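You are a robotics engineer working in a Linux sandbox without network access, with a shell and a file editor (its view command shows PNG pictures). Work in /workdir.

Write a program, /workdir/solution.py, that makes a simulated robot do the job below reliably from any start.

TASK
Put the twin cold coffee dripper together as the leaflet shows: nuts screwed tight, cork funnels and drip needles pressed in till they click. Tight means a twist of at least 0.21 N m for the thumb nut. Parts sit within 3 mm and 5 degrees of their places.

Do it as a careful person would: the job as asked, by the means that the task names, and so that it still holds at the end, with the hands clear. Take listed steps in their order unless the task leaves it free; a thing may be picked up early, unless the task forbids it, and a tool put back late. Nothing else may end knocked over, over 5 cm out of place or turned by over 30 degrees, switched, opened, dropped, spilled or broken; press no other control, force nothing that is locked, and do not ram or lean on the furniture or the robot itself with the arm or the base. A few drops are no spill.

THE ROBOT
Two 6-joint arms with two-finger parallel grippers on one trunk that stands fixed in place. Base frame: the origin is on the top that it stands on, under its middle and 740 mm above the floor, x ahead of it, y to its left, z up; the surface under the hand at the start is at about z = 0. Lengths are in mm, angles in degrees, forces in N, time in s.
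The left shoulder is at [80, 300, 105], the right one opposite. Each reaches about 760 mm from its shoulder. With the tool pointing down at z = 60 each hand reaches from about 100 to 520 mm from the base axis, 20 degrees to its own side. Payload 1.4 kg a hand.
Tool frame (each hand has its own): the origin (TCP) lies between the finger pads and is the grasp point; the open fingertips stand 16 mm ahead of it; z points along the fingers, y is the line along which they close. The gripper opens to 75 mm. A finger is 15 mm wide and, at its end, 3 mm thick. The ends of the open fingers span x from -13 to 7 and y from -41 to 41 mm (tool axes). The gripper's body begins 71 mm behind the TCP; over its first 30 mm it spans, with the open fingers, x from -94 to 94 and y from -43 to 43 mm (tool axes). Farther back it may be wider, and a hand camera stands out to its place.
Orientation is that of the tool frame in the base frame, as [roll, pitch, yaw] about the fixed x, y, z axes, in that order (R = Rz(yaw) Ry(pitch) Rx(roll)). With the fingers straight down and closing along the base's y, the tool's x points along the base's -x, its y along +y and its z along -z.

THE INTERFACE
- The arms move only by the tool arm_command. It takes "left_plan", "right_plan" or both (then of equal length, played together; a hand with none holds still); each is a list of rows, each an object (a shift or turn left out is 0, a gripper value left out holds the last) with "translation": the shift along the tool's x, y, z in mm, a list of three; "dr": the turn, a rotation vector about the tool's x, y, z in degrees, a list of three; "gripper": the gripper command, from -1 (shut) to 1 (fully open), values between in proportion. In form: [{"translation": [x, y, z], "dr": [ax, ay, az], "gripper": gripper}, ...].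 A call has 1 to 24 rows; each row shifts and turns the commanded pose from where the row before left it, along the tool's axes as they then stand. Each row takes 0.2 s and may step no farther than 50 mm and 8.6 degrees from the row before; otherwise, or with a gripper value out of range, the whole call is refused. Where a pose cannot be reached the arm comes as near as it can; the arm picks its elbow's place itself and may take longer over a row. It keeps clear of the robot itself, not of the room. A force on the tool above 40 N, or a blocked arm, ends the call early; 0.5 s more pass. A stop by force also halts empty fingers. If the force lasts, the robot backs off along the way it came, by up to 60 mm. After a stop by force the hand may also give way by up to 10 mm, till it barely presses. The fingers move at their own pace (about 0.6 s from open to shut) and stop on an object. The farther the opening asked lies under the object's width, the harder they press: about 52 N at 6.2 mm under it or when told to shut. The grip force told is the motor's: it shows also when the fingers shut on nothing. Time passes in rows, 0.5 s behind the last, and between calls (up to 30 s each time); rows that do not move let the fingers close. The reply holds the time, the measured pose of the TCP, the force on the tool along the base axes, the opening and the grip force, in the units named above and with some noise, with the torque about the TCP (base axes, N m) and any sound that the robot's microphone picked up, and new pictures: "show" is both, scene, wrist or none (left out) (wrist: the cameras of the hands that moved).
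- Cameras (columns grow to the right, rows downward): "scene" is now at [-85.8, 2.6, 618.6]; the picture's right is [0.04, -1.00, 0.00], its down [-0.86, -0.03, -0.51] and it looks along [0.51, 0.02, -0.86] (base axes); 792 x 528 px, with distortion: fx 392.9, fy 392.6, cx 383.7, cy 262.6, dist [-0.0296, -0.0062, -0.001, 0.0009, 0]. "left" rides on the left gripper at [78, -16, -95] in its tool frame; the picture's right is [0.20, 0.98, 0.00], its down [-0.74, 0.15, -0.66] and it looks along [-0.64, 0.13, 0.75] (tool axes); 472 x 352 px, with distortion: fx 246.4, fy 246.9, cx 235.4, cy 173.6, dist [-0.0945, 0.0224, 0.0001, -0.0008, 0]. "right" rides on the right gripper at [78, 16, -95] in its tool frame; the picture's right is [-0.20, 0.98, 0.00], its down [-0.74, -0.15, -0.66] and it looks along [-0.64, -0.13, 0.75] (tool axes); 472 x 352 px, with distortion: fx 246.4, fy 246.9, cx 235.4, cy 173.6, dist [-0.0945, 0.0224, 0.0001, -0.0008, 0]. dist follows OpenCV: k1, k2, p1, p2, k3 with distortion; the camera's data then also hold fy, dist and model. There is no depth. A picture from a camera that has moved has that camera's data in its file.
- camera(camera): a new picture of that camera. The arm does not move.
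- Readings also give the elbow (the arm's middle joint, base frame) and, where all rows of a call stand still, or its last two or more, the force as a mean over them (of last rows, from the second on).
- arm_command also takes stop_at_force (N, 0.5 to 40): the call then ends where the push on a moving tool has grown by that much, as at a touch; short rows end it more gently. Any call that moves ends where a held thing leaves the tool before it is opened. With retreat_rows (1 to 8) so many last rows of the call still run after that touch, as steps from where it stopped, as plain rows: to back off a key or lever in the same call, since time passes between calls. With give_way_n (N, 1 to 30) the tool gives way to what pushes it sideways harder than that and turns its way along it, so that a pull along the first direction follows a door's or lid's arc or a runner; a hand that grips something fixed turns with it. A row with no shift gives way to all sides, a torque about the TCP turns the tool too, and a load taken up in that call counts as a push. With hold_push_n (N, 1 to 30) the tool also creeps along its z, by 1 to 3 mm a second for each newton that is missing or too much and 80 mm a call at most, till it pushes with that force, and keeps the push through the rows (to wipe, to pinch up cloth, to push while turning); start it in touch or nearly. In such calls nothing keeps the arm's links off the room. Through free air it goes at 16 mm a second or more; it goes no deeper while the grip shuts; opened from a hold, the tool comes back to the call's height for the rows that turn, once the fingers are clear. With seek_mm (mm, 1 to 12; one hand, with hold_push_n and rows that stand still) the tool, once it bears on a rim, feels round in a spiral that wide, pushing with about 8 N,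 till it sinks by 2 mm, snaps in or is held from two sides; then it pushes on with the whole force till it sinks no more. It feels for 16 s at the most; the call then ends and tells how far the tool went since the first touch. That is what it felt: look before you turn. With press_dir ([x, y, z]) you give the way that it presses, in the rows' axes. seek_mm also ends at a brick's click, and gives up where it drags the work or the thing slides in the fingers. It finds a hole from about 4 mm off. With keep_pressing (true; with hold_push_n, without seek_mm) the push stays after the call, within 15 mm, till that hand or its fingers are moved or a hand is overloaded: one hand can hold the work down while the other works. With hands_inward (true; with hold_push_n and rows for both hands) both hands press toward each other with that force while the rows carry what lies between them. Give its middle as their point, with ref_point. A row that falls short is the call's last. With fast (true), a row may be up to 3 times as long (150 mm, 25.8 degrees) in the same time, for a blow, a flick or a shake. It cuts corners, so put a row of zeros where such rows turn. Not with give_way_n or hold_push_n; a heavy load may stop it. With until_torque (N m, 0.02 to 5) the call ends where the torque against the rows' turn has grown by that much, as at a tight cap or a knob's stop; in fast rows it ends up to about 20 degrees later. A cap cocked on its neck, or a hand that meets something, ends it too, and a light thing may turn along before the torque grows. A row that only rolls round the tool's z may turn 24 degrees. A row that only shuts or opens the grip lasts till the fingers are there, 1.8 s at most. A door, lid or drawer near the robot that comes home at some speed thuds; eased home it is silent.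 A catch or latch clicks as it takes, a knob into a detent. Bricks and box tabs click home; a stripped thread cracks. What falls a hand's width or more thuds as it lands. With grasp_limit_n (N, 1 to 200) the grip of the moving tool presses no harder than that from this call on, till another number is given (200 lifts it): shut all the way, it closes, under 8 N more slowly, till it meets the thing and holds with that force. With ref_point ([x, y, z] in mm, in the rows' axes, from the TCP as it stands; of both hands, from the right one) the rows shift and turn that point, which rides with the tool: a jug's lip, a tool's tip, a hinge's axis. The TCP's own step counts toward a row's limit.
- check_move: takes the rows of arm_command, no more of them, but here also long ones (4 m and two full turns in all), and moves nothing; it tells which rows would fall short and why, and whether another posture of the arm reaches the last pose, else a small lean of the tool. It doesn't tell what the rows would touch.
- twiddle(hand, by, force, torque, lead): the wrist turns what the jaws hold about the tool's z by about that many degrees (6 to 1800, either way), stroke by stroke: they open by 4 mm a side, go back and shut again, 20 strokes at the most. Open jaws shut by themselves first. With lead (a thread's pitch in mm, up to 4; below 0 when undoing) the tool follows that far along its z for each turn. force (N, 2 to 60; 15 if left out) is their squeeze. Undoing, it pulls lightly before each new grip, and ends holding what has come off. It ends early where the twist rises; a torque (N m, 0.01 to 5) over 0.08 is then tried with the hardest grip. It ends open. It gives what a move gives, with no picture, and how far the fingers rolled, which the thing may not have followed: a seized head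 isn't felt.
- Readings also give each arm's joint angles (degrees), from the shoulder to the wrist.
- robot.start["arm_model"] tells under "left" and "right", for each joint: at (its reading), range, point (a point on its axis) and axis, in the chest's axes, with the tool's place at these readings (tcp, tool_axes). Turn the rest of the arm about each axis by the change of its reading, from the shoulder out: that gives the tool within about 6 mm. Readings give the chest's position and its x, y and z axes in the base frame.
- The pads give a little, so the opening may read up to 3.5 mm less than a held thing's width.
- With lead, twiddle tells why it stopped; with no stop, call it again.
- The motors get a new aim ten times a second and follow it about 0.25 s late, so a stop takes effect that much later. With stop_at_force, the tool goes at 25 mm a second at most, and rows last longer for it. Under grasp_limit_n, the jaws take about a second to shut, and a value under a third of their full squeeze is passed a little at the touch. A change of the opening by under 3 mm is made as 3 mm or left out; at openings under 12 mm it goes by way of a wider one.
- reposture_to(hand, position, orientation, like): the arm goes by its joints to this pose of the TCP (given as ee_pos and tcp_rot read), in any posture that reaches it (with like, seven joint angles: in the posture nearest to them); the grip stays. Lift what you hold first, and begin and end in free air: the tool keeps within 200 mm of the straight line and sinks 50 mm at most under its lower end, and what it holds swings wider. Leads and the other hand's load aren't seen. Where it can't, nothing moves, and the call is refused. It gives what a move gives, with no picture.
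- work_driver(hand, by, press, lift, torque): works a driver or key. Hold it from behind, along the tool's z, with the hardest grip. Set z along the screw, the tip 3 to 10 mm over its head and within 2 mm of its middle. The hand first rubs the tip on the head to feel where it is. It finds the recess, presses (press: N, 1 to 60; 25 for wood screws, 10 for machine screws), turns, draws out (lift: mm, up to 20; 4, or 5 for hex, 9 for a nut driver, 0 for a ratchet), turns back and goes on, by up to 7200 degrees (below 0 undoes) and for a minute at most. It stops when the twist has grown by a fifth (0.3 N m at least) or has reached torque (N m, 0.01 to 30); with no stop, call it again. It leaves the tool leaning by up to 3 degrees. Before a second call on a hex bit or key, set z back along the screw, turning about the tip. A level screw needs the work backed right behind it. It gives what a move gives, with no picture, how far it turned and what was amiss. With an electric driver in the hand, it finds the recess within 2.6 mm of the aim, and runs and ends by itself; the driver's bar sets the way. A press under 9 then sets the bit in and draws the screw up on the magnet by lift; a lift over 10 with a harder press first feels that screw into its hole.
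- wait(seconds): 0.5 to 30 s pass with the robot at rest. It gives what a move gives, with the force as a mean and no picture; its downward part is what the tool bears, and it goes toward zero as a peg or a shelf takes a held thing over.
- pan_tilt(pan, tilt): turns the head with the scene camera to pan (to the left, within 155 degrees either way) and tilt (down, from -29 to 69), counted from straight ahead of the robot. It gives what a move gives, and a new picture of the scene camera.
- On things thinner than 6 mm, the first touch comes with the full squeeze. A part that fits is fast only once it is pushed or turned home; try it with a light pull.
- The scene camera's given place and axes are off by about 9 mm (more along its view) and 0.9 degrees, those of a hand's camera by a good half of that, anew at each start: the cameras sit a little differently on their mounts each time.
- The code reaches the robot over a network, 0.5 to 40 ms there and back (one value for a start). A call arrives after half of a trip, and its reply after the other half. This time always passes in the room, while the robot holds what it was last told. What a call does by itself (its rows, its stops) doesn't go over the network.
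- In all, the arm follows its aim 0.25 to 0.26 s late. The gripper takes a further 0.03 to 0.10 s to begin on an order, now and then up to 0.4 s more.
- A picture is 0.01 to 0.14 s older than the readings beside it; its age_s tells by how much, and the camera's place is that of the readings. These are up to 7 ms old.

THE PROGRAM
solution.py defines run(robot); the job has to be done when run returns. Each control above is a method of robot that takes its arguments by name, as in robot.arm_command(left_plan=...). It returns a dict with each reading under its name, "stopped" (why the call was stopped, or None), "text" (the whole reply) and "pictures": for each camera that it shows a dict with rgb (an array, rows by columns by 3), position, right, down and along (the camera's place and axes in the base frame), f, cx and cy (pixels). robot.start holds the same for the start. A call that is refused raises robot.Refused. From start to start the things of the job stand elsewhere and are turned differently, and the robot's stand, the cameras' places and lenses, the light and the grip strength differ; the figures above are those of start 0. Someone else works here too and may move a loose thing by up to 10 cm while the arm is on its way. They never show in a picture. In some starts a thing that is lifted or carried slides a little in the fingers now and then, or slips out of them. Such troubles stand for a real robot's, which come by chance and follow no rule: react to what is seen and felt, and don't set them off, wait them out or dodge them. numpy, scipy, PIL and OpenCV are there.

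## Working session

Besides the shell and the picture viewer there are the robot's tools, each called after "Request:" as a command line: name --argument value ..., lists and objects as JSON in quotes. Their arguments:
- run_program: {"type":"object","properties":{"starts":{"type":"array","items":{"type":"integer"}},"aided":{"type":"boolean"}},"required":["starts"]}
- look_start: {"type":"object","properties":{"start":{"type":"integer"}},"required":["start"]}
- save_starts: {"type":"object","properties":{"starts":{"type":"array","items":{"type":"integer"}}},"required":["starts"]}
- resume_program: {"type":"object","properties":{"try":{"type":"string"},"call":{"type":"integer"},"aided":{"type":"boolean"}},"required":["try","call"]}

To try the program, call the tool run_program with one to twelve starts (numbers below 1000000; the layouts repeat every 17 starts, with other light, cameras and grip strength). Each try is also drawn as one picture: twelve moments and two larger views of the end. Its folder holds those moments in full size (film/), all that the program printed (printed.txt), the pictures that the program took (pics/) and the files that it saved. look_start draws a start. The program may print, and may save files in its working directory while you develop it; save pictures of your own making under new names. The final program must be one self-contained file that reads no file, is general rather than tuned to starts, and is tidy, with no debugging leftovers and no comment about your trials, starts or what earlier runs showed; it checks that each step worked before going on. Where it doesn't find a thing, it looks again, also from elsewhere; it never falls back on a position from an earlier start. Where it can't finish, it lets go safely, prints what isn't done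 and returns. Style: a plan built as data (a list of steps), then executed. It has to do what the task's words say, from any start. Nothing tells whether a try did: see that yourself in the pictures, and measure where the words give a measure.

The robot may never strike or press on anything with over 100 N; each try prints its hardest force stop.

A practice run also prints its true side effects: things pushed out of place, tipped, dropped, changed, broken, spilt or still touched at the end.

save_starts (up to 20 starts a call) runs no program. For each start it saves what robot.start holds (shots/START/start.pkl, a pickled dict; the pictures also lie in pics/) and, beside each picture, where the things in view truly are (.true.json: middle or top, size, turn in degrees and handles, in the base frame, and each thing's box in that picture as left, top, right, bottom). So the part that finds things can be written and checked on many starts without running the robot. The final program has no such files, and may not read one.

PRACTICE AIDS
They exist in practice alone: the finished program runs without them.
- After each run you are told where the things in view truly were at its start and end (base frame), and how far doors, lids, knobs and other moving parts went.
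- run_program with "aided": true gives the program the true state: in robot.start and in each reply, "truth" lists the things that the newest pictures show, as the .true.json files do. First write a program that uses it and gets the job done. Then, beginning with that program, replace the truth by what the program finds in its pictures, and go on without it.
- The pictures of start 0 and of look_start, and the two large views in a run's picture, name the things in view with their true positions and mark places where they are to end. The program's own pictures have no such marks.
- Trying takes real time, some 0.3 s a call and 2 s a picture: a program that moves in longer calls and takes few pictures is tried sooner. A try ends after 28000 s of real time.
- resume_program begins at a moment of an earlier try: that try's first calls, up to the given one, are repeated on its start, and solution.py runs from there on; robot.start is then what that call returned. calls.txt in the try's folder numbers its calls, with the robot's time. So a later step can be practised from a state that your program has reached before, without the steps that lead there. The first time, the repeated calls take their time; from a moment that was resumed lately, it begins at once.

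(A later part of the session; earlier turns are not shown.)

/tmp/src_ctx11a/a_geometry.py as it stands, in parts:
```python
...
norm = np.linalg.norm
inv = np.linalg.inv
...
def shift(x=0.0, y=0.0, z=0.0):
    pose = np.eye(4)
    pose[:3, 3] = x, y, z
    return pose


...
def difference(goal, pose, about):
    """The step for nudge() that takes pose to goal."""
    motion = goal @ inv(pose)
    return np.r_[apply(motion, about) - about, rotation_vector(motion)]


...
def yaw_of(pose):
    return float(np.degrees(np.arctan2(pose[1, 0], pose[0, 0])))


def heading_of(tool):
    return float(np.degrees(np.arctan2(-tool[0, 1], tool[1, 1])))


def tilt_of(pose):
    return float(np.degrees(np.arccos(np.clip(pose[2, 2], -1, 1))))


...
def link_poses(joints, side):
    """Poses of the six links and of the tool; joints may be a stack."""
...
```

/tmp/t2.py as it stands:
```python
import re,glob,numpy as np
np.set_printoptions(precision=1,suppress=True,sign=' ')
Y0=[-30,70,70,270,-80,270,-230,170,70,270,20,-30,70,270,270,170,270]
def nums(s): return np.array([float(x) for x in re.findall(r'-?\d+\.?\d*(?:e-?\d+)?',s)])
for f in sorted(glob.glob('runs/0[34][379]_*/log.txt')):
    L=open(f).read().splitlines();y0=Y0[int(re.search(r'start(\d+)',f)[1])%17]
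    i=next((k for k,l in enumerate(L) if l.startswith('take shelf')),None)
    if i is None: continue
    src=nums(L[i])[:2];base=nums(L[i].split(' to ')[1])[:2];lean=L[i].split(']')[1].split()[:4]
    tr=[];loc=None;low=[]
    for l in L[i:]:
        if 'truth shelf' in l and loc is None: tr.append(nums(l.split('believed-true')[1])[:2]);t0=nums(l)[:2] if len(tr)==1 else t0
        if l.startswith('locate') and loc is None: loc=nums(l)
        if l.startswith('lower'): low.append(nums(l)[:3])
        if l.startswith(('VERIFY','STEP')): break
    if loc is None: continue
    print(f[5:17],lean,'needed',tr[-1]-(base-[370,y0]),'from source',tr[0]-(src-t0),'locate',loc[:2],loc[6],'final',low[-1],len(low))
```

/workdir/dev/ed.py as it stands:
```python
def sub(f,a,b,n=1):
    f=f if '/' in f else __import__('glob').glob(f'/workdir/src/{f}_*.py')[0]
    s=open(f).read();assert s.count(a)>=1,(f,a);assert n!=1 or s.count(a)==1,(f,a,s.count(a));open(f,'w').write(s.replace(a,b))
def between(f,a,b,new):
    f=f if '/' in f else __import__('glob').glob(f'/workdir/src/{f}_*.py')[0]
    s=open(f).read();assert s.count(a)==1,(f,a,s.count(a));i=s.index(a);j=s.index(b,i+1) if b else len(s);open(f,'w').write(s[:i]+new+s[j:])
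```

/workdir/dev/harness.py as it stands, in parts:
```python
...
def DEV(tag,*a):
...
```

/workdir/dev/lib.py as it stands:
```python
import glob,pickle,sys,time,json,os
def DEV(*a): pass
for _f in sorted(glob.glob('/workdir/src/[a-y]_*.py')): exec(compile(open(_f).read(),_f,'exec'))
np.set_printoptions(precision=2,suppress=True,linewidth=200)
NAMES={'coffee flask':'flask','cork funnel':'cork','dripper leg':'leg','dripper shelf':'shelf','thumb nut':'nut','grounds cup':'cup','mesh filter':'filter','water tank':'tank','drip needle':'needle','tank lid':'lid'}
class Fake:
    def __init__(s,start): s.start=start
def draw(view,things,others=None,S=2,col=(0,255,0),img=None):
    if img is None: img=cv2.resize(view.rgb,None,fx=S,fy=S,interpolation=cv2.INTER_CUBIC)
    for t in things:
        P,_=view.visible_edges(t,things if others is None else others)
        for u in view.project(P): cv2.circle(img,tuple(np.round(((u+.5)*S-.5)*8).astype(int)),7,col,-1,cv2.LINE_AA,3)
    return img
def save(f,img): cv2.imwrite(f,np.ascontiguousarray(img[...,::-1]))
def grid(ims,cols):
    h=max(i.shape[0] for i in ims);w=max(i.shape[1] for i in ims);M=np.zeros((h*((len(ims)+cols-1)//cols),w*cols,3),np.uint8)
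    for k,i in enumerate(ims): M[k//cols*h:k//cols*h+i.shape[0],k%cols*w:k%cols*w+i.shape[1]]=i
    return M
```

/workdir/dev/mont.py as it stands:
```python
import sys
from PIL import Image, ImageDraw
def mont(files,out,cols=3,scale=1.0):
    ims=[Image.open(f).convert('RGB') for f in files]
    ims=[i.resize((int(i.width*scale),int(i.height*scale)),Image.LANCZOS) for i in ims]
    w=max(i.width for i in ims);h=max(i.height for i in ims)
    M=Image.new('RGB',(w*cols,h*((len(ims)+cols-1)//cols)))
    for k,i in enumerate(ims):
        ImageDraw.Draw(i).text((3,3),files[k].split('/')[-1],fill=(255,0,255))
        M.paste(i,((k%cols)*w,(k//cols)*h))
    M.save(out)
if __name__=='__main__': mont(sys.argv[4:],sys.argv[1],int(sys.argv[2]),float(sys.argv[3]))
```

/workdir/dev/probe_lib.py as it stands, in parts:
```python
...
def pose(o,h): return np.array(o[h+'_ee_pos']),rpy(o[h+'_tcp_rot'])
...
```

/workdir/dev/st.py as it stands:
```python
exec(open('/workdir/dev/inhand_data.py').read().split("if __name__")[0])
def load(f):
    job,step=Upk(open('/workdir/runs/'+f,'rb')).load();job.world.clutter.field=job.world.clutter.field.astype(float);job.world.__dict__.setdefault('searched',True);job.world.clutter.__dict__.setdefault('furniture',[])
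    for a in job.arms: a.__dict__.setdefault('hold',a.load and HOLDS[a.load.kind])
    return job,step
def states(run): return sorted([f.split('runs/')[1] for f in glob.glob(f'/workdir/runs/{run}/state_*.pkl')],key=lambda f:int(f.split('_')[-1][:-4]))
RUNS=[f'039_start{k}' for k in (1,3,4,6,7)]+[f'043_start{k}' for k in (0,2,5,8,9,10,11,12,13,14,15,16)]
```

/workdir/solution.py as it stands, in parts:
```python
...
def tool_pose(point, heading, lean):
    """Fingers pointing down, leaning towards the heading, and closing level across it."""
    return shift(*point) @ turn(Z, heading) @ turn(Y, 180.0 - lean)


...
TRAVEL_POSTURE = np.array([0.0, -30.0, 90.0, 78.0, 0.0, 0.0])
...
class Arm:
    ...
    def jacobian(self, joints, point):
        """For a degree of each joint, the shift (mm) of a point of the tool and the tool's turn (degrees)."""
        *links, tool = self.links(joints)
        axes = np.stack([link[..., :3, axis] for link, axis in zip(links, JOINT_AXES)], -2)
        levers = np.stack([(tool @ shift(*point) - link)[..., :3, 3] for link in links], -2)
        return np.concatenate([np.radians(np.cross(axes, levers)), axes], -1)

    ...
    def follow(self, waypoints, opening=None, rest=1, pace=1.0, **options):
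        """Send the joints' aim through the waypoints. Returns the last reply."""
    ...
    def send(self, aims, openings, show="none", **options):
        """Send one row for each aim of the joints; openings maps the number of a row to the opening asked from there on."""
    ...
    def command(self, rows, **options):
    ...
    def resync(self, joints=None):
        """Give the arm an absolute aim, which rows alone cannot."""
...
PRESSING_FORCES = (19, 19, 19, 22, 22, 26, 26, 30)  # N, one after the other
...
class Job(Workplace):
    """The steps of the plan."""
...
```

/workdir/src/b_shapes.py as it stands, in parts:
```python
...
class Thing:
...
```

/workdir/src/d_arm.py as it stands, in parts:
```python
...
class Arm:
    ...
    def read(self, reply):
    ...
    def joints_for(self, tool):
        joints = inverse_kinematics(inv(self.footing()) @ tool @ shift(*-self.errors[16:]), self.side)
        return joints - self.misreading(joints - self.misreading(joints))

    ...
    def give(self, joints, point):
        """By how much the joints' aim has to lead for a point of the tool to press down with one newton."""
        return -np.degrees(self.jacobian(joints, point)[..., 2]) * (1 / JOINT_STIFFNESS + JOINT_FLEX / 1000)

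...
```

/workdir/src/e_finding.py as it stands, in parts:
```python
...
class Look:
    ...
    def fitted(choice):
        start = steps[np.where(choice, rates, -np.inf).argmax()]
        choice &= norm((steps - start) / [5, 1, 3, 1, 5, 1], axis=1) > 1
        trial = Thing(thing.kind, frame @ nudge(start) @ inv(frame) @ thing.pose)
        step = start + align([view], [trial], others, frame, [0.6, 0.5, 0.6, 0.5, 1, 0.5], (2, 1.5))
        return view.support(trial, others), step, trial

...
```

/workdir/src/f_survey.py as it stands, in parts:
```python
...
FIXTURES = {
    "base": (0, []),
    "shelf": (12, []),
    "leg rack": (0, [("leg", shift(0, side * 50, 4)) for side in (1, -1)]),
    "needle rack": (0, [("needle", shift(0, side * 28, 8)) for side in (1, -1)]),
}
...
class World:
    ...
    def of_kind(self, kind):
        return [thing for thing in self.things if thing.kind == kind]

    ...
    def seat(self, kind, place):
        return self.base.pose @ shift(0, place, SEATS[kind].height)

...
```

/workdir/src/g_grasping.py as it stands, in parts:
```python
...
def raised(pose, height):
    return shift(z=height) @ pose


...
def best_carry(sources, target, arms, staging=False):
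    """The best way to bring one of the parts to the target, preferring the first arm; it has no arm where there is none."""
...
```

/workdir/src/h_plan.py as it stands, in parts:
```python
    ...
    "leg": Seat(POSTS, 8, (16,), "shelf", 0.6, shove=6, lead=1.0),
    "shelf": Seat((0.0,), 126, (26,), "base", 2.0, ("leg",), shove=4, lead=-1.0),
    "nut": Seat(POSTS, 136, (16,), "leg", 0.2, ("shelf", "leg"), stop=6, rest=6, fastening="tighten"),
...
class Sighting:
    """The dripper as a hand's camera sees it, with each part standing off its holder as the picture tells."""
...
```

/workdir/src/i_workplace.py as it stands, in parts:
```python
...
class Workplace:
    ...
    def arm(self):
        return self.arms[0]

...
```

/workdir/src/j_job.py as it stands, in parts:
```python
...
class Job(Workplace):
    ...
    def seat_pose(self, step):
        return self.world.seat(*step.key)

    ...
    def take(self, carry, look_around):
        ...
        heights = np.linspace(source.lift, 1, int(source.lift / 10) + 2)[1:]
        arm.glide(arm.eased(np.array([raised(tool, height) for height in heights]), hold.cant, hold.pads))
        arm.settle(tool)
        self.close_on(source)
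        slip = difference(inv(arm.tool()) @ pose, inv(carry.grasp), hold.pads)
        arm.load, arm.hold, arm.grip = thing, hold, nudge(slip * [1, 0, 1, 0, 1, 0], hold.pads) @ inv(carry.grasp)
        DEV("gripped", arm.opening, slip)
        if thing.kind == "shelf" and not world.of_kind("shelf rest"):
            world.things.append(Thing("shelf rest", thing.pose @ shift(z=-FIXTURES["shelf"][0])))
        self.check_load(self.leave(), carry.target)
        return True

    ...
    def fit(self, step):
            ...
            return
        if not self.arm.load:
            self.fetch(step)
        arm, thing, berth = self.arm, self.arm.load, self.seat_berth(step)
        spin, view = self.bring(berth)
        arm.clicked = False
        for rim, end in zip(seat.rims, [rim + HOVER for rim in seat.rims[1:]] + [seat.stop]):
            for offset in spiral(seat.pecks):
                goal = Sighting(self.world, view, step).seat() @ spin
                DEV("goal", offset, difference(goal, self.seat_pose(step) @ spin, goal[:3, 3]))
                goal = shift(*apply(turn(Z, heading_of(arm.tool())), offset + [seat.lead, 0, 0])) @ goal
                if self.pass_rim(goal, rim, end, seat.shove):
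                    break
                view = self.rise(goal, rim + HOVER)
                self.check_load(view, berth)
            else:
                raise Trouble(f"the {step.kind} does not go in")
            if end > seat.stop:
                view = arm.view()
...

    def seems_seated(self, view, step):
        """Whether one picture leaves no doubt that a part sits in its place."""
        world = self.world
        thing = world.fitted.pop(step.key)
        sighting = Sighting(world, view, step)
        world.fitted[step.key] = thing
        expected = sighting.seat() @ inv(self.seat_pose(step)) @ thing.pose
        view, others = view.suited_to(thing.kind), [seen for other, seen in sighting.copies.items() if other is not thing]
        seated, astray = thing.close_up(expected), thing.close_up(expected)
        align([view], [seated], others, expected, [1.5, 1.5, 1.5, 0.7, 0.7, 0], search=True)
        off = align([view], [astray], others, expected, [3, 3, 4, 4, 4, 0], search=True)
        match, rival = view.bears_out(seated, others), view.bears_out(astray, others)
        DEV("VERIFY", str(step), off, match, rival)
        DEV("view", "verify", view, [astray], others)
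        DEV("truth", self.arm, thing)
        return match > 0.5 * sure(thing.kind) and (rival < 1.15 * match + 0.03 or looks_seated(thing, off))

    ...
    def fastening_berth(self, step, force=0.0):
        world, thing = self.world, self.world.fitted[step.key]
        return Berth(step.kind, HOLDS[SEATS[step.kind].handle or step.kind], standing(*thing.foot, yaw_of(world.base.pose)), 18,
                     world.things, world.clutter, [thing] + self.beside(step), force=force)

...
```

```bash
cd /workdir; sed -i "s/base=nums(L\[i\].split(' to ')\[1\])\[:2\]/base=nums(next(l for l in L if 'thing base' in l))[:2]/" /tmp/t2.py; python3 /tmp/t2.py
```

```text
039_start1/l ['left', '53.3', '25.0', '-89.93'] needed [-0.2  2.1] from source [-0.5  2.1] locate [-1.  -2.1] 0.67 final [ 0.4 -2.1  0.1] 3
039_start3/l ['left', '45.92', '20.0', '-89.99'] needed [-0.5  0.2] from source [ 0.5 -0. ] locate [-0.7 -2.5] 0.73 final [-0.1  0.7  2.5] 2
039_start6/l ['right', '48.93', '25.0', '89.96'] needed [-0.9  2.4] from source [-2.3  1.4] locate [-3.5 -0.2] 0.51 final [ 1.1 -0.7  2.8] 2
039_start7/l ['left', '53.18', '25.0', '-90.15'] needed [-0.8  1.2] from source [-1.3  0.4] locate [-2.  -2.8] 0.95 final [ 0.8 -1.   1.4] 8
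043_start10/ ['right', '54.12', '30.0', '90.24'] needed [-1.   1.2] from source [-2.7  0.1] locate [ 0.  0.] 0.0 final [-0.5  0.5  1.3] 2
043_start11/ ['right', '53.11', '25.0', '89.69'] needed [-2.5  1.2] from source [-2.   1.2] locate [-2.7 -0.2] 0.46 final [ 0.9  2.2  1.7] 4
043_start13/ ['left', '45.88', '20.0', '-89.55'] needed [-0.3  1. ] from source [ 0.2  1.2] locate [-0.3 -1.5] 0.65 final [ 1.4 -0.   2. ] 2
043_start15/ ['left', '51.16', '25.0', '-89.9'] needed [-0.9 -0.6] from source [-1.3 -0.9] locate [-1.3 -2.6] 0.68 final [ 0.2 -0.2  2. ] 2
043_start16/ ['left', '46.06', '20.0', '-90.16'] needed [ 0.2 -1.3] from source [-0.9 -1. ] locate [-0.4 -2.4] 0.98 final [ 0.3  0.5  1.8] 2
043_start2/l ['left', '51.67', '30.0', '-90.06'] needed [-1.1 -1. ] from source [-2.1 -1.2] locate [-4.4 -3. ] 0.71 final [-0.1 -0.3  1.2] 4
043_start8/l ['left', '54.21', '25.0', '-89.92'] needed [-0.9 -0.6] from source [-0.7 -2.3] locate [-3.6 -2.7] 0.93 final [ 0.8 -3.2  2.3] 2
043_start9/l ['left', '45.84', '20.0', '-89.93'] needed [ 0.2 -0.3] from source [ 0.1  0.1] locate [ 0.3 -2.1] 0.94 final [ 1.3  0.1  1.9] 2
047_start17/ ['right', '53.8', '25.0', '89.64'] needed [-1.6  1.3] from source [-2.7  1. ] locate [ 4.5  0.1] 0.31 final [ 0.6  0.7  0.4] 5
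047_start21/ ['right', '52.76', '30.0', '89.9'] needed [-1.8  1.3] from source [-2.1  1.9] locate [ 0.  0.] 0.0 final [ 0.4  0.5  2.4] 3
047_start25/ ['left', '54.28', '25.0', '-90.18'] needed [-0.4 -0.2] from source [-0.1 -0.7] locate [-2.2 -2.5] 0.71 final [ 0.9  0.4  1.6] 2
047_start26/ ['left', '44.79', '25.0', '-89.95'] needed [ 0.6 -0. ] from source [-0.2 -0.5] locate [-0.1 -1.8] 0.8 final [ 0.8  0.6  0.2] 2
```

```bash
cd /workdir; python3 - <<'E'
exec(open('/workdir/dev/ed.py').read())
sub('j','''            world.things.append(Thing("shelf rest", thing.pose @ shift(z=-FIXTURES["shelf"][0])))''','''            world.things.append(Thing("shelf rest", pose @ shift(z=-FIXTURES["shelf"][0])))''')
sub('j','''                goal = Sighting(self.world, view, step).seat() @ spin
                DEV("goal", offset, difference(goal, self.seat_pose(step) @ spin, goal[:3, 3]))
''','''                goal = self.seat_for_arm(step, view) @ spin
                DEV("goal", offset, difference(goal, self.seat_pose(step) @ spin, goal[:3, 3]))
''')
sub('j','''    def seems_seated(self, view, step):''','''    def seat_for_arm(self, step, view):
        """A seat in terms of the arm. The shelf hides its own, so it is taken to be off as much as the place where the shelf lay."""
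        if step.kind == "shelf":
            surveyed = next(thing for thing in self.world.first_seen if thing.kind == "shelf")
            rest = self.world.of_kind("shelf rest")[0]
            error = inv(surveyed.pose) @ raised(rest.pose, rest.shape.height)
            if norm(error[:3, 3]) < 8 and abs(yaw_of(error)) < 1:
                return self.seat_pose(step) @ error
        return Sighting(self.world, view, step).seat()

    def seems_seated(self, view, step):''')
sub('h','''("leg",), shove=4, lead=-1.0),''','''("leg",), shove=4),''')
E
grep -n "" runs/047_start17/log.txt | sed -n '/state_580/,/state_635/p' | grep -v "route\|pic v" | cut -c1-210 | tail -62
```

```text
1707:settle [ 1.69 -0.86 -4.31] [-0.7, 2.1, -2.3]
1708:  #609 arm_command left t=1223.3 real=0.6 rows=1 F=[0.8, 0.6, -2.1] w=33.5 
1709:settle [ 0.95 -0.21 -1.85] [0.8, 0.6, -2.1]
1710:  #610 arm_command left t=1224.0 real=0.6 rows=1 F=[1.8, -0.9, 0.2] w=33.5 
1711:settle [ 0.81 -0.07 -1.12] [1.8, -0.9, 0.2]
1712:  #611 arm_command left t=1225.7 real=4.2 rows=5 F=[1.8, -2.7, 3.4] w=10.6 
1713:  #612 arm_command left t=1227.2 real=4.9 rows=5 F=[1.4, -0.8, 12.5] w=10.6 
1714:  #613 arm_command left t=1228.8 real=4.7 rows=3 F=[-1.3, 0.4, 0.2] w=10.6 {'stopped': 'stopped in row 3 (left hand): the arm was blocked; the commanded pose is now the measured one', 'heard': 'snap', 'sto
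1715:  #614 reposture_to left t=1229.6 real=1.8 rows=0 F=[3.2, -4.0, 5.4] w=10.6 {'stops so far': 1}
1716:  #615 arm_command left t=1230.3 real=1.7 rows=1 F=[-0.6, 0.5, -0.5] w=10.6 {'stops so far': 1}
1717:  #616 arm_command left t=1231.8 real=3.3 rows=4 F=[-0.3, 0.8, 0.1] w=33.7 {'heard': 'thud', 'stops so far': 1}
1718:  #617 arm_command left t=1234.1 real=2.5 rows=9 F=[0.5, 0.6, -1.2] w=33.7 {'stops so far': 1}
1719:STEP fit the left lid state_617.pkl sim 1234.1 real 1936
1720:take lid [465.5  174.11  -0.  ] left 52.8 45.0 -20.0 to [376.81  21.86 272.  ] 0.0
1722:  #618 arm_command left t=1238.4 real=4.1 rows=17 F=[-0.3, -0.2, 1.9] w=75.0 {'stops so far': 1}
1723:review lid [465.5  174.11  -0.  ] [-0.09  1.24  0.  ] 0.88
1725:  #619 arm_command left t=1240.6 real=2.7 rows=8 F=[-2.7, 0.7, 0.8] w=75.0 {'stops so far': 1}
1726:review lid [465.41 175.34  -0.  ] [ 2.27 -2.81  0.  ] 0.48
1727:pinpoint [ 0.62 -0.11 -0.59]
1729:   truth lid [464.0, 172.0, 8.0] [0.0, 16.0] tilt 0 yaw 104.0 | believed-true [4.31 0.42] -0.6 tilt 0.0
1730:  #620 arm_command left t=1242.0 real=1.4 rows=3 F=[0.7, 1.2, 2.4] w=75.0 {'stops so far': 1}
1731:settle [2.18 0.41 5.83] [0.7, 1.2, 2.4]
1732:  #621 arm_command left t=1242.7 real=0.8 rows=1 F=[0.5, 0.2, 1.4] w=75.0 {'stops so far': 1}
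1733:settle [0.34 0.39 0.22] [0.5, 0.2, 1.4]
1734:  #622 arm_command left t=1244.4 real=2.0 rows=5 F=[-0.9, 0.7, 1.3] w=54.7 {'stops so far': 1}
1735:gripped 54.7 [-0.15 -0.09 -0.19  0.01  0.21  0.08]
1736:  #623 arm_command left t=1246.9 real=4.0 rows=10 F=[1.8, -1.1, 0.6] w=54.7 {'stops so far': 1}
1737:inhand [2.04 0.02 0.01 0.24 0.25 0.  ] 99.73 [ 2.32 -0.01 -0.93  0.03  3.05 -0.  ] 90.96
1738:   truth lid [390.0, 196.0, 111.0] [103.0, 119.0] tilt 0 yaw 104.0 | believed-true [4.74 2.72] -0.7 tilt 0.4
1740:bring 28.92 -30.31
1742:  #624 arm_command left t=1250.5 real=5.6 rows=14 F=[-0.5, 0.5, -2.7] w=54.7 {'stops so far': 1}
1743:inhand [2.12 0.02 0.   0.16 0.19 0.  ] 93.36 [-2.23 -0.1   1.77  0.14 -3.11  0.01] 61.17
1744:   truth lid [338.0, 40.0, 342.0] [327.0, 356.0] tilt 9 yaw 92.0 | believed-true [6.39 2.17] 6.0 tilt 9.1
1746:  #625 arm_command left t=1252.7 real=3.5 rows=8 F=[-1.2, -0.6, 0.3] w=54.7 {'stops so far': 1}
1747:inhand [ 2.21  0.02 -0.05  0.14  0.08  0.  ] 96.61 [ 2.21 -0.34  0.85  0.02 -3.14 -0.01] 75.24
1748:   truth lid [366.0, 19.0, 320.0] [312.0, 328.0] tilt 0 yaw 93.0 | believed-true [7.8  2.88] -0.4 tilt 0.2
1750:locate [ 0.39 -0.18 -0.12  0.29  0.25 -0.  ] 0.83 {}
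1752:goal [0. 0. 0.] [ 0.7  -0.33 -0.13  0.29  0.25 -0.  ]
1753:  #626 arm_command left t=1254.4 real=3.0 rows=4 F=[1.6, -2.8, 4.1] w=54.7 {'stops so far': 1}
1754:poise [-0.32 -1.58 -5.49]
1755:  #627 arm_command left t=1255.7 real=1.8 rows=4 F=[2.5, -3.3, 3.8] w=54.7 {'stops so far': 1}
1756:poise [-0.79  0.16 -1.24]
1757:  #628 arm_command left t=1256.8 real=2.0 rows=3 F=[2.6, -2.8, 2.7] w=54.7 {'stops so far': 1}
1758:lower [ 0.18  0.07 27.86 -0.02  0.27 -0.22] 28 30.5
1759:  #629 arm_command left t=1258.1 real=1.7 rows=4 F=[1.5, -2.6, 2.8] w=54.7 {'stops so far': 1}
1760:lower [ 0.12  0.35 15.75 -0.06  0.18 -0.22] 15.5 20.5
1761:  #630 camera left t=None real=0.7 rows=0 F=None w=None {'taken': ''}
1762:inhand [ 2.22  0.04 -0.06  0.23  0.08  0.  ] 85.98 [-2.36 -0.12  2.    0.09 -3.74  0.01] 68.14
1763:   truth lid [370.0, 19.0, 291.0] [282.0, 299.0] tilt 1 yaw 93.0 | believed-true [7.66 2.86] 0.6 tilt 0.5
1765:locate [ 1.03 -0.86 -0.39 -0.    0.01  0.  ] 0.74 {('shelf', 0.0): array([ 0.66, -0.55])}
1767:goal [0. 0. 0.] [ 1.87 -1.56 -0.39 -0.    0.01 -0.01]
1768:  #631 arm_command left t=1259.8 real=3.5 rows=4 F=[3.1, -3.0, 4.0] w=54.7 {'stops so far': 1}
1769:poise [-0.12  0.44 -0.19]
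1770:  #632 arm_command left t=1261.0 real=3.4 rows=3 F=[2.6, -2.6, 3.7] w=54.7 {'stops so far': 1}
1771:lower [-0.49  0.31  4.57 -0.23 -0.1  -0.25] 3 8
1772:  #633 arm_command left t=1261.7 real=2.1 rows=1 F=[0.9, -0.3, 1.2] w=54.7 {'stops so far': 1}
1773:  #634 arm_command left t=1263.2 real=2.2 rows=4 F=[-0.2, -0.2, 0.7] w=74.8 {'stops so far': 1}
1774:  #635 arm_command left t=1266.1 real=2.9 rows=12 F=[1.4, -1.4, 3.1] w=74.8 {'stops so far': 1}
1775:locate [ 0.15 -0.81 -1.22 -0.03  0.17 -0.  ] 0.43 {('shelf', 0.0): array([ 0.1 , -0.52])}
1777:VERIFY fit the left lid [ 0.41  0.26 -0.77  0.48 -0.42  0.  ] 0.79 0.77
1779:   truth lid [371.0, 19.0, 275.0] [267.0, 283.0] tilt 0 yaw 94.0 | believed-true [5.81 2.86] 0.0 tilt 0.0
1780:STEP fit the right lid state_635.pkl sim 1266.1 real 1986
```

```bash
cd /workdir; grep -n "" runs/047_start17/log.txt | sed -n '1660,1708p' | grep -v "route" | cut -c1-190; grep -h "blocked" runs/04[37]_*/log.txt | cut -c1-120; grep -h -A3 "rows=5 .*w=1[01]" runs/047_start2[156]/log.txt | grep -E "snap|press" | cut -c1-150 | head
```

```text
1660:  #593 arm_command left t=1199.1 real=5.2 rows=12 F=[-2.5, 1.9, -3.5] w=10.5 
1661:inhand [-2.22  0.18 -0.09 -0.17  0.18 -0.01] 76.53 [-0.44  0.22  0.05 -0.17  3.1   0.01] 73.85
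1662:   truth needle [337.0, -45.0, 352.0] [308.0, 396.0] tilt 1 yaw 100.0 | believed-true [9.02 1.26] -0.6 tilt 0.2
1663:   pic v203_inhand.jpg
1664:  #594 arm_command left t=1201.3 real=3.5 rows=8 F=[-3.0, 1.2, -2.2] w=10.5 
1665:inhand [-2.22  0.2  -0.09 -0.15 -0.01 -0.01] 79.1 [-0.37  0.28  0.01 -0.25  3.21  0.02] 75.7
1666:   truth needle [363.0, -77.0, 326.0] [282.0, 370.0] tilt 0 yaw 100.0 | believed-true [9.32 0.71] -0.9 tilt 1.1
1667:   pic v204_inhand.jpg
1668:locate [ 0.93  0.66 -0.48  0.   -0.   -0.  ] 0.21 {('shelf', 0.0): array([0.59, 0.43])}
1669:   pic v205_seat.jpg
1670:goal [0. 0. 0.] [ 1.69  1.19 -0.47  0.   -0.    0.01]
1671:  #595 arm_command left t=1202.9 real=1.9 rows=4 F=[3.1, -3.8, 3.1] w=10.5 
1672:poise [-0.98 -0.86 -5.57]
1673:  #596 arm_command left t=1204.2 real=1.7 rows=4 F=[4.1, -5.4, 6.5] w=10.5 
1674:poise [-0.54 -0.15 -1.3 ]
1675:  #597 arm_command left t=1205.3 real=1.4 rows=3 F=[2.3, -3.2, 3.3] w=10.5 
1676:lower [-0.4  -0.59 54.47  0.14  0.46  0.08] 56 58.5
1677:  #598 arm_command left t=1207.5 real=2.6 rows=8 F=[2.9, -3.2, 2.6] w=10.5 
1678:lower [-0.38  0.12 21.69  0.15  0.46  0.08] 24.0 29.0
1679:  #599 camera left t=None real=1.1 rows=0 F=None w=None {'taken': ''}
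1680:inhand [-2.19  0.11 -0.02  0.02  0.36 -0.  ] 49.1 [-0.19  0.2   0.13 -0.07  3.74  0.  ] 45.91
1681:   truth needle [369.0, -79.0, 277.0] [233.0, 322.0] tilt 0 yaw 100.0 | believed-true [8.66 1.5 ] 0.2 tilt 0.5
1682:   pic v206_inhand.jpg
1683:locate [ 1.53 -0.04 -0.38  0.11  0.26  0.  ] 0.67 {('shelf', 0.0): array([ 0.98, -0.02])}
1684:   pic v207_seat.jpg
1685:goal [0. 0. 0.] [ 2.77 -0.08 -0.4   0.11  0.26  0.02]
1686:  #600 arm_command left t=1209.1 real=1.9 rows=4 F=[2.2, -2.0, 1.8] w=10.5 
1687:poise [-0.78  0.32 -1.07]
1688:  #601 arm_command left t=1210.2 real=1.7 rows=3 F=[2.5, -2.6, 2.6] w=10.5 
1689:lower [-0.33 -0.19  8.58 -0.03  0.13 -0.02] 10 12.5
1690:  #602 arm_command left t=1211.3 real=2.5 rows=3 F=[2.0, -2.7, 3.3] w=10.5 
1691:lower [ 0.63 -0.75  0.96 -0.61 -0.4  -0.03] -2.0 3.0
1692:  #603 arm_command left t=1212.0 real=2.0 rows=1 F=[-1.3, -0.1, -0.8] w=10.5 
1693:  #604 arm_command left t=1213.6 real=2.2 rows=4 F=[0.3, -0.1, 0.1] w=33.5 
1694:  #605 arm_command left t=1217.3 real=3.3 rows=16 F=[1.5, -1.8, 2.6] w=33.5 
1695:locate [0. 0. 0. 0. 0. 0.] 0.0 {}
1696:   pic v208_seat.jpg
1697:VERIFY fit the right needle [ 0.09 -0.46 -1.58 -0.38  0.26  0.  ] 0.6 0.6
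1698:   pic v209_verify.jpg
1699:   truth needle [371.0, -81.0, 257.0] [213.0, 301.0] tilt 0 yaw 99.0 | believed-true [5.27 2.86] -0.0 tilt 0.0
1700:STEP press the right needle state_605.pkl sim 1217.3 real 1907
1702:  #606 arm_command left t=1218.8 real=1.2 rows=3 F=[-2.4, 4.3, -6.7] w=33.5 
1703:  #607 arm_command left t=1221.0 real=2.1 rows=8 F=[-1.2, 2.5, -0.9] w=33.5 
1704:locate [ 0.12 -0.21 -0.62  0.31  0.18 -0.  ] 0.84 {}
1705:   pic v210_seat.jpg
1706:  #608 arm_command left t=1222.5 real=1.1 rows=3 F=[-0.7, 2.1, -2.3] w=33.5 
1707:settle [ 1.69 -0.86 -4.31] [-0.7, 2.1, -2.3]
1708:  #609 arm_command left t=1223.3 real=0.6 rows=1 F=[0.8, 0.6, -2.1] w=33.5 
  #613 arm_command left t=1228.8 real=4.7 rows=3 F=[-1.3, 0.4, 0.2] w=10.6 {'stopped': 'stopped in row 3 (left hand): th
press 19 [-0.03  0.66 -7.59]
  #542 arm_command left t=1136.7 real=4.1 rows=3 F=[-0.8, 0.6, 14.6] w=10.5 {'heard': 'snap'}
  #572 arm_command left t=1187.2 real=3.3 rows=3 F=[-1.1, 0.2, 14.7] w=10.8 {'heard': 'snap'}
press 19 [-0.46  1.44 -6.26]
press 19 [-1.12 -1.04 -7.53]
  #528 arm_command left t=1025.0 real=4.1 rows=3 F=[-0.6, 0.7, 15.5] w=10.5 {'heard': 'snap'}
press 19 [-1.05 -0.15 -7.33]
  #561 arm_command left t=1079.5 real=5.5 rows=3 F=[0.8, 0.0, 16.3] w=10.5 {'heard': 'snap'}
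```

```bash
cd /workdir/runs/047_start17; grep -n "pic v" log.txt | awk -F: '$1>1690 && $1<1800' | head -20; ls pics | tail -22 | tr '\n' ' '; ls film
```

```text
1696:   pic v208_seat.jpg
1698:   pic v209_verify.jpg
1705:   pic v210_seat.jpg
1724:   pic v211_approach.jpg
1728:   pic v212_look.jpg
1739:   pic v213_inhand.jpg
1745:   pic v214_inhand.jpg
1749:   pic v215_inhand.jpg
1751:   pic v216_seat.jpg
1764:   pic v217_inhand.jpg
1766:   pic v218_seat.jpg
1776:   pic v219_seat.jpg
1778:   pic v220_verify.jpg
1789:   pic v221_approach.jpg
1793:   pic v222_look.jpg
682_left.json 682_left.png 687_left.json 687_left.png 692_left.json 692_left.png 697_right.json 697_right.png 698_right.json 698_right.png 702_right.json 702_right.png 703_right.json 703_right.png 704_right.json 704_right.png 709_right.json 709_right.png 715_right.json 715_right.png 722_scene.json 722_scene.png 00_0s.png
01_54s.png
02_99s.png
03_154s.png
04_215s.png
05_334s.png
06_465s.png
07_680s.png
08_794s.png
09_978s.png
10_1145s.png
11_1327s.png
```

```bash
cd /workdir/runs/047_start17; ls pics | grep png | tail -32 | tr '\n' ' '; grep -n "^61[2-7]" calls.txt | cut -c1-300; python3 ../../dev/mont.py /tmp/m.png 3 0.55 v210_seat.jpg v216_seat.jpg v220_verify.jpg; python3 - <<'E'
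from PIL import Image
a=Image.open('/tmp/m.png');b=Image.open('pics/722_scene.png');c=Image.open('film/11_1327s.png')
m=Image.new('RGB',(a.width,a.height+b.height));m.paste(a,(0,0));m.paste(b,(0,a.height));m.paste(c,(800,a.height));m.save('/tmp/m.png')
E
```

```text
626_left.png 630_left.png 631_left.png 632_left.png 636_left.png 637_left.png 638_left.png 642_left.png 643_left.png 644_left.png 648_left.png 649_left.png 650_left.png 656_left.png 662_left.png 664_left.png 674_left.png 675_left.png 676_left.png 680_left.png 681_left.png 682_left.png 687_left.png 692_left.png 697_right.png 698_right.png 702_right.png 703_right.png 704_right.png 709_right.png 715_right.png 722_scene.png 612:612 1227.2 s arm_command
613:613 1228.8 s arm_command
614:614 1229.6 s reposture_to
615:615 1230.3 s arm_command
616:616 1231.8 s arm_command
617:617 1234.1 s arm_command
```

View /tmp/m.png

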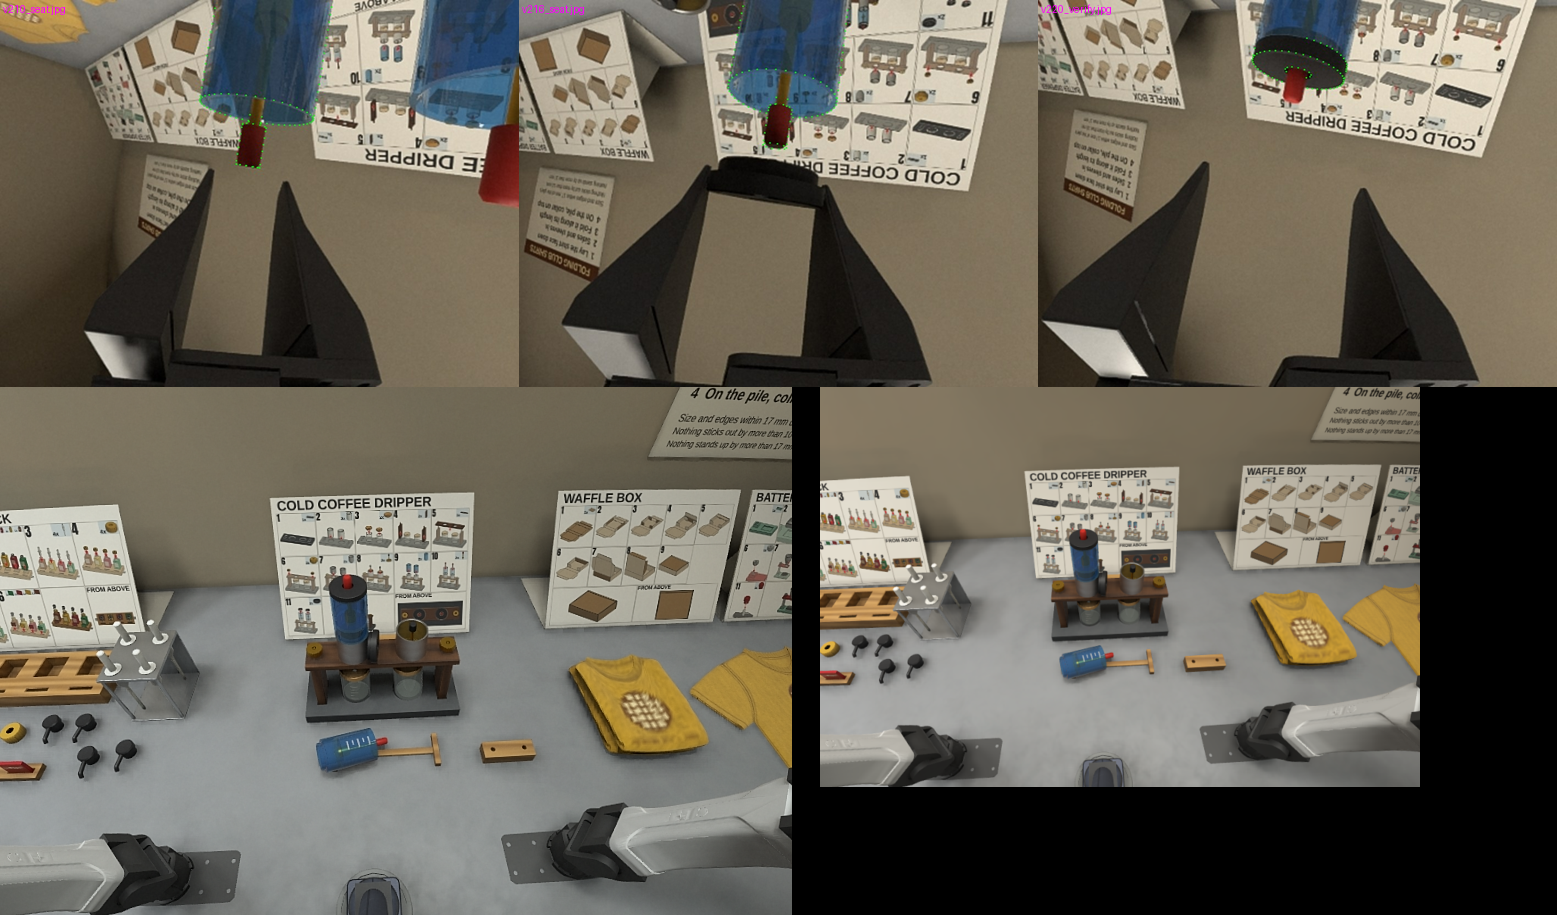

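```bash
cd /workdir; grep "#613" runs/047_start17/log.txt | cut -c1-700; export OMP_NUM_THREADS=1 OPENBLAS_NUM_THREADS=1; cat > /tmp/t3.py <<'E'
exec(open('/workdir/dev/st.py').read())
for run in RUNS+[f'047_start{k}' for k in range(17,27)]:
    L=open(f'/workdir/runs/{run}/log.txt').read().splitlines()
    for i,l in enumerate(L):
        if l.startswith('STEP press') and 'needle' in l:
            job,step=load(run+'/'+l.split()[-5])
            if job.world.fitted[step.key] in job.fastened: continue
            b=job.fastening_berth(step,22);c=best_carry([b],b,job.arms);a=c.arm;j=a.joints_for(b.pose@c.grasp);g=a.give(j,b.hold.pads)
            d=difference(link_poses(j+20*g,a.side)[-1],link_poses(j,a.side)[-1],link_poses(j,a.side)[-1][:3,3])
            seg=L[i+1:i+30];seg=seg[:next((k for k,x in enumerate(seg) if x.startswith('STEP')),30)]
            F=[nums(x.split('F=')[1])[2] for x in seg if 'w=10' in x or 'w=11' in x]
            print(run,step.place,a.name,round(180-tilt_of(c.grasp)),round(heading_of(c.grasp)),'lag at 20N',d[:3].round(),d[3:].round(1),F[:5],[x[:30] for x in seg if x.startswith('press')])
E
python3 /tmp/t3.py
```

```text
  #613 arm_command left t=1228.8 real=4.7 rows=3 F=[-1.3, 0.4, 0.2] w=10.6 {'stopped': 'stopped in row 3 (left hand): the arm was blocked; the commanded pose is now the measured one', 'heard': 'snap', 'stops so far': 1, 'stopped in row 3 (left hand)': 'the arm was blocked; the commanded pose is now the measured one'}
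043_start2 50.0 left 50 -30 lag at 20N [-72.  39. -95.] [15.5 28.3  0.1] [np.float64(2.4), np.float64(12.2), np.float64(12.1), np.float64(0.7), np.float64(1.9)] ['press 19 [-0.26  1.05 -8.29]']
043_start2 -50.0 left 50 -40 lag at 20N [ -62.   53. -106.] [21.7 25.1 -0.2] [np.float64(0.6), np.float64(13.2), np.float64(13.7), np.float64(2.8), np.float64(0.2)] ['press 19 [-0.67  1.76 -6.26]']
043_start8 50.0 left 50 -30 lag at 20N [-74.  39. -92.] [15.1 28.6  0.1] [np.float64(2.7), np.float64(11.9), np.float64(13.0), np.float64(0.5), np.float64(-0.1)] ['press 19 [ 0.69  0.83 -8.29]']
043_start8 -50.0 left 50 -40 lag at 20N [ -63.   52. -103.] [21.3 25.5 -0.1] [np.float64(1.1), np.float64(13.1), np.float64(12.9), np.float64(1.7), np.float64(0.4)] ['press 19 [-0.58  0.68 -5.68]']
043_start13 50.0 left 50 0 lag at 20N [-77.  -5. -91.] [-2.4 30.9  0.6] [np.float64(0.9), np.float64(10.8), np.float64(12.6), np.float64(13.4), np.float64(0.3)] ['press 19 [-2.34  1.08 -7.48]', 'press 19 [-1.58  0.92 -9.27]']
043_start13 -50.0 left 50 -10 lag at 20N [-75.  19. -92.] [ 8.2 30.  -0.6] [np.float64(0.8), np.float64(11.1), np.float64(14.6), np.float64(15.7), np.float64(-0.8)] ['press 19 [-1.22 -0.17 -7.87]', 'press 19 [ -1.25  -1.15 -10.17']
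043_start15 50.0 left 50 -10 lag at 20N [-78.  21. -89.] [ 8.6 30.3 -0.6] [np.float64(-0.3), np.float64(12.8), np.float64(14.9), np.float64(0.7), np.float64(-0.4)] ['press 19 [-1.93 -1.06 -8.34]']
043_start15 -50.0 left 50 -30 lag at 20N [-70.  41. -96.] [16.4 27.7 -0. ] [np.float64(0.6), np.float64(10.4), np.float64(16.3), np.float64(-0.1), np.float64(1.7)] ['press 19 [-0.81  0.31 -6.54]']
047_start17 50.0 left 50 -40 lag at 20N [ -63.   53. -102.] [21.4 25.4 -0. ] [np.float64(2.8), np.float64(9.7), np.float64(13.7), np.float64(2.8), np.float64(0.0)] ['press 19 [-1.1   1.66 -5.81]']
047_start17 -50.0 left 54 -50 lag at 20N [ -57.   66. -127.] [27.2 23.8  0.1] [np.float64(3.4), np.float64(12.5), np.float64(0.2), np.float64(5.4), np.float64(-0.5)] []
047_start25 50.0 left 50 -30 lag at 20N [-74.  39. -92.] [15.1 28.6  0.1] [np.float64(2.9), np.float64(12.2), np.float64(12.1), np.float64(14.6), np.float64(-0.6)] ['press 19 [-0.03  0.66 -7.59]', 'press 19 [ 1.42  1.09 -9.  ]']
047_start25 -50.0 left 50 -40 lag at 20N [ -64.   52. -103.] [21.3 25.6 -0.2] [np.float64(1.3), np.float64(13.6), np.float64(14.7), np.float64(0.5), np.float64(0.2)] ['press 19 [-0.46  1.44 -6.26]']
047_start26 50.0 left 50 10 lag at 20N [-78.  -6. -89.] [-1.9 30.9 -0.8] [np.float64(2.3), np.float64(12.9), np.float64(12.3), np.float64(15.5), np.float64(3.8)] ['press 19 [-1.12 -1.04 -7.53]', 'press 19 [-1.38 -0.65 -9.85]']
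047_start26 -50.0 left 50 -10 lag at 20N [-77.  19. -91.] [ 7.7 30.3 -0.6] [np.float64(1.3), np.float64(12.3), np.float64(12.1), np.float64(16.3), np.float64(-0.6)] ['press 19 [-1.05 -0.15 -7.33]', 'press 19 [-0.77 -0.26 -9.65]']
```

```bash
cd /workdir; cat dev/build.py; sed -n 1,142p src/a* | grep -n "def \|^[A-Z_]* =" ; cat > dev/exp_block.py <<'E'
def run(robot):
    job=Job(robot);arm=job.arms[0];arm.resync()
    pads=np.array([0,0,15.])
    def go(tool): arm.follow([arm.joints_for(tool)],opening=0,rest=3)
    for lean,head,mode in ((50,-45,'plain'),(50,-45,9),(50,-45,12),(50,-45,'fast')):
        tool=tool_pose((370,-30,24),head,lean)@shift(*-pads)
        arm.follow([np.r_[arm.aim[0],TRAVEL_POSTURE[1:]],np.r_[-40,TRAVEL_POSTURE[1:]]],opening=0) if mode=='plain' else 0
        go(raised(tool,150));go(raised(tool,30));go(raised(tool,-3));go(raised(tool,-8))
        start=arm.joints;give=arm.give(start,pads)
        P=lambda j:link_poses(j,arm.side)[-1]
        def lag(): d=difference(P(arm.aim),P(arm.joints),P(arm.joints)[:3,3]);return round(norm(d[:3])),round(norm(d[3:]),1),(arm.aim-arm.joints).round(1)
        print(mode,'give',(20*give).round(1))
        try:
            if mode in('plain','fast'):
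                for f in range(6,30,1 if mode=='plain' else 3):
                    arm.send([start+f*give]*1,{},fast=True) if mode=='fast' or f==6 else arm.follow([start+f*give],rest=1)
                    print(f,lag(),arm.reply['left_contact_force'])
            else:
                arm.follow([start + share * mode * give for share in (0.5, 0.5, 1)], rest=0);print('pre',lag(),arm.reply['left_contact_force'])
                way, spin = (give @ arm.jacobian(start, pads)).reshape(2, 3) @ link_poses(arm.aim, arm.side)[-1][:3, :3]
                for force in PRESSING_FORCES:
                    r=arm.command([{"dr": (0.7 * spin).tolist()}] * 3, hold_push_n=force, press_dir=(way / norm(way)).tolist())
                    print(force,r['left_contact_force'],r['clock'],r['text'].split('\n')[0][:200],[l for l in r['text'].split('\n') if 'creep' in l or 'crept' in l or 'push' in l])
        except Trouble as e:
            print('TROUBLE',e,'moved',difference(arm.tool(),arm.tool(start),arm.tool(start)[:3,3]).round(1),arm.reply['left_contact_force'])
        arm.resync(start);go(raised(tool,40))
E
(cat src/[a-j]_*; echo "def DEV(*a): pass"; cat dev/exp_block.py) > solution.py
```

```text
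import glob,sys
out=''.join(open(f).read() for f in sorted(glob.glob('/workdir/src/[a-z]_*.py')))
if 'final' in sys.argv: out=''.join(l for l in out.splitlines(True) if 'DEV(' not in l)
else: out+='\n\n'+open('/workdir/dev/harness.py').read()
open('/workdir/solution.py','w').write(out);compile(out,'solution.py','exec');print(len(out.split('\n')),'lines')
15:UP = np.array([0.0, 0.0, 1.0])
20:def turn(axis, angle):
32:def shift(x=0.0, y=0.0, z=0.0):
38:def nudge(step, about=(0.0, 0.0, 0.0)):
46:def rotation_vector(pose):
50:def difference(goal, pose, about):
56:def apply(pose, points):
60:def blend(start, end, share):
64:def standing(x, y, z=0.0, yaw=0.0):
68:def yaw_of(pose):
72:def heading_of(tool):
76:def tilt_of(pose):
80:def wrap(angle, period=360.0):
84:def tool_pose(point, heading, lean):
92:SIDES = {"left": 1, "right": -1}
93:JOINT_RANGE = np.array([[-148, 148], [-88, 118], [22, 175], [-88, 88], [-88, 88], [-118, 118]], float)
94:JOINT_STIFFNESS = np.radians([80e3, 80e3, 80e3, 10e3, 10e3, 10e3])  # N mm per degree
95:JOINT_AXES = (Z, Y, Y, Y, X, Z)
96:LINKS = [shift(60, 0, 0), shift(20, 0, 105.1), shift(0, 0, 264), shift(-60, 0, 245), shift(0, 0, 74), shift()]
97:WRIST_TO_TCP = shift(44, 0, 166.3)
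98:ARM_SPACING = 300.0
101:def link_poses(joints, side):
110:def inverse_kinematics(tool, side, slack=0.0):
128:def joint_margin(joints):
136:def weight_torques(joints):
```

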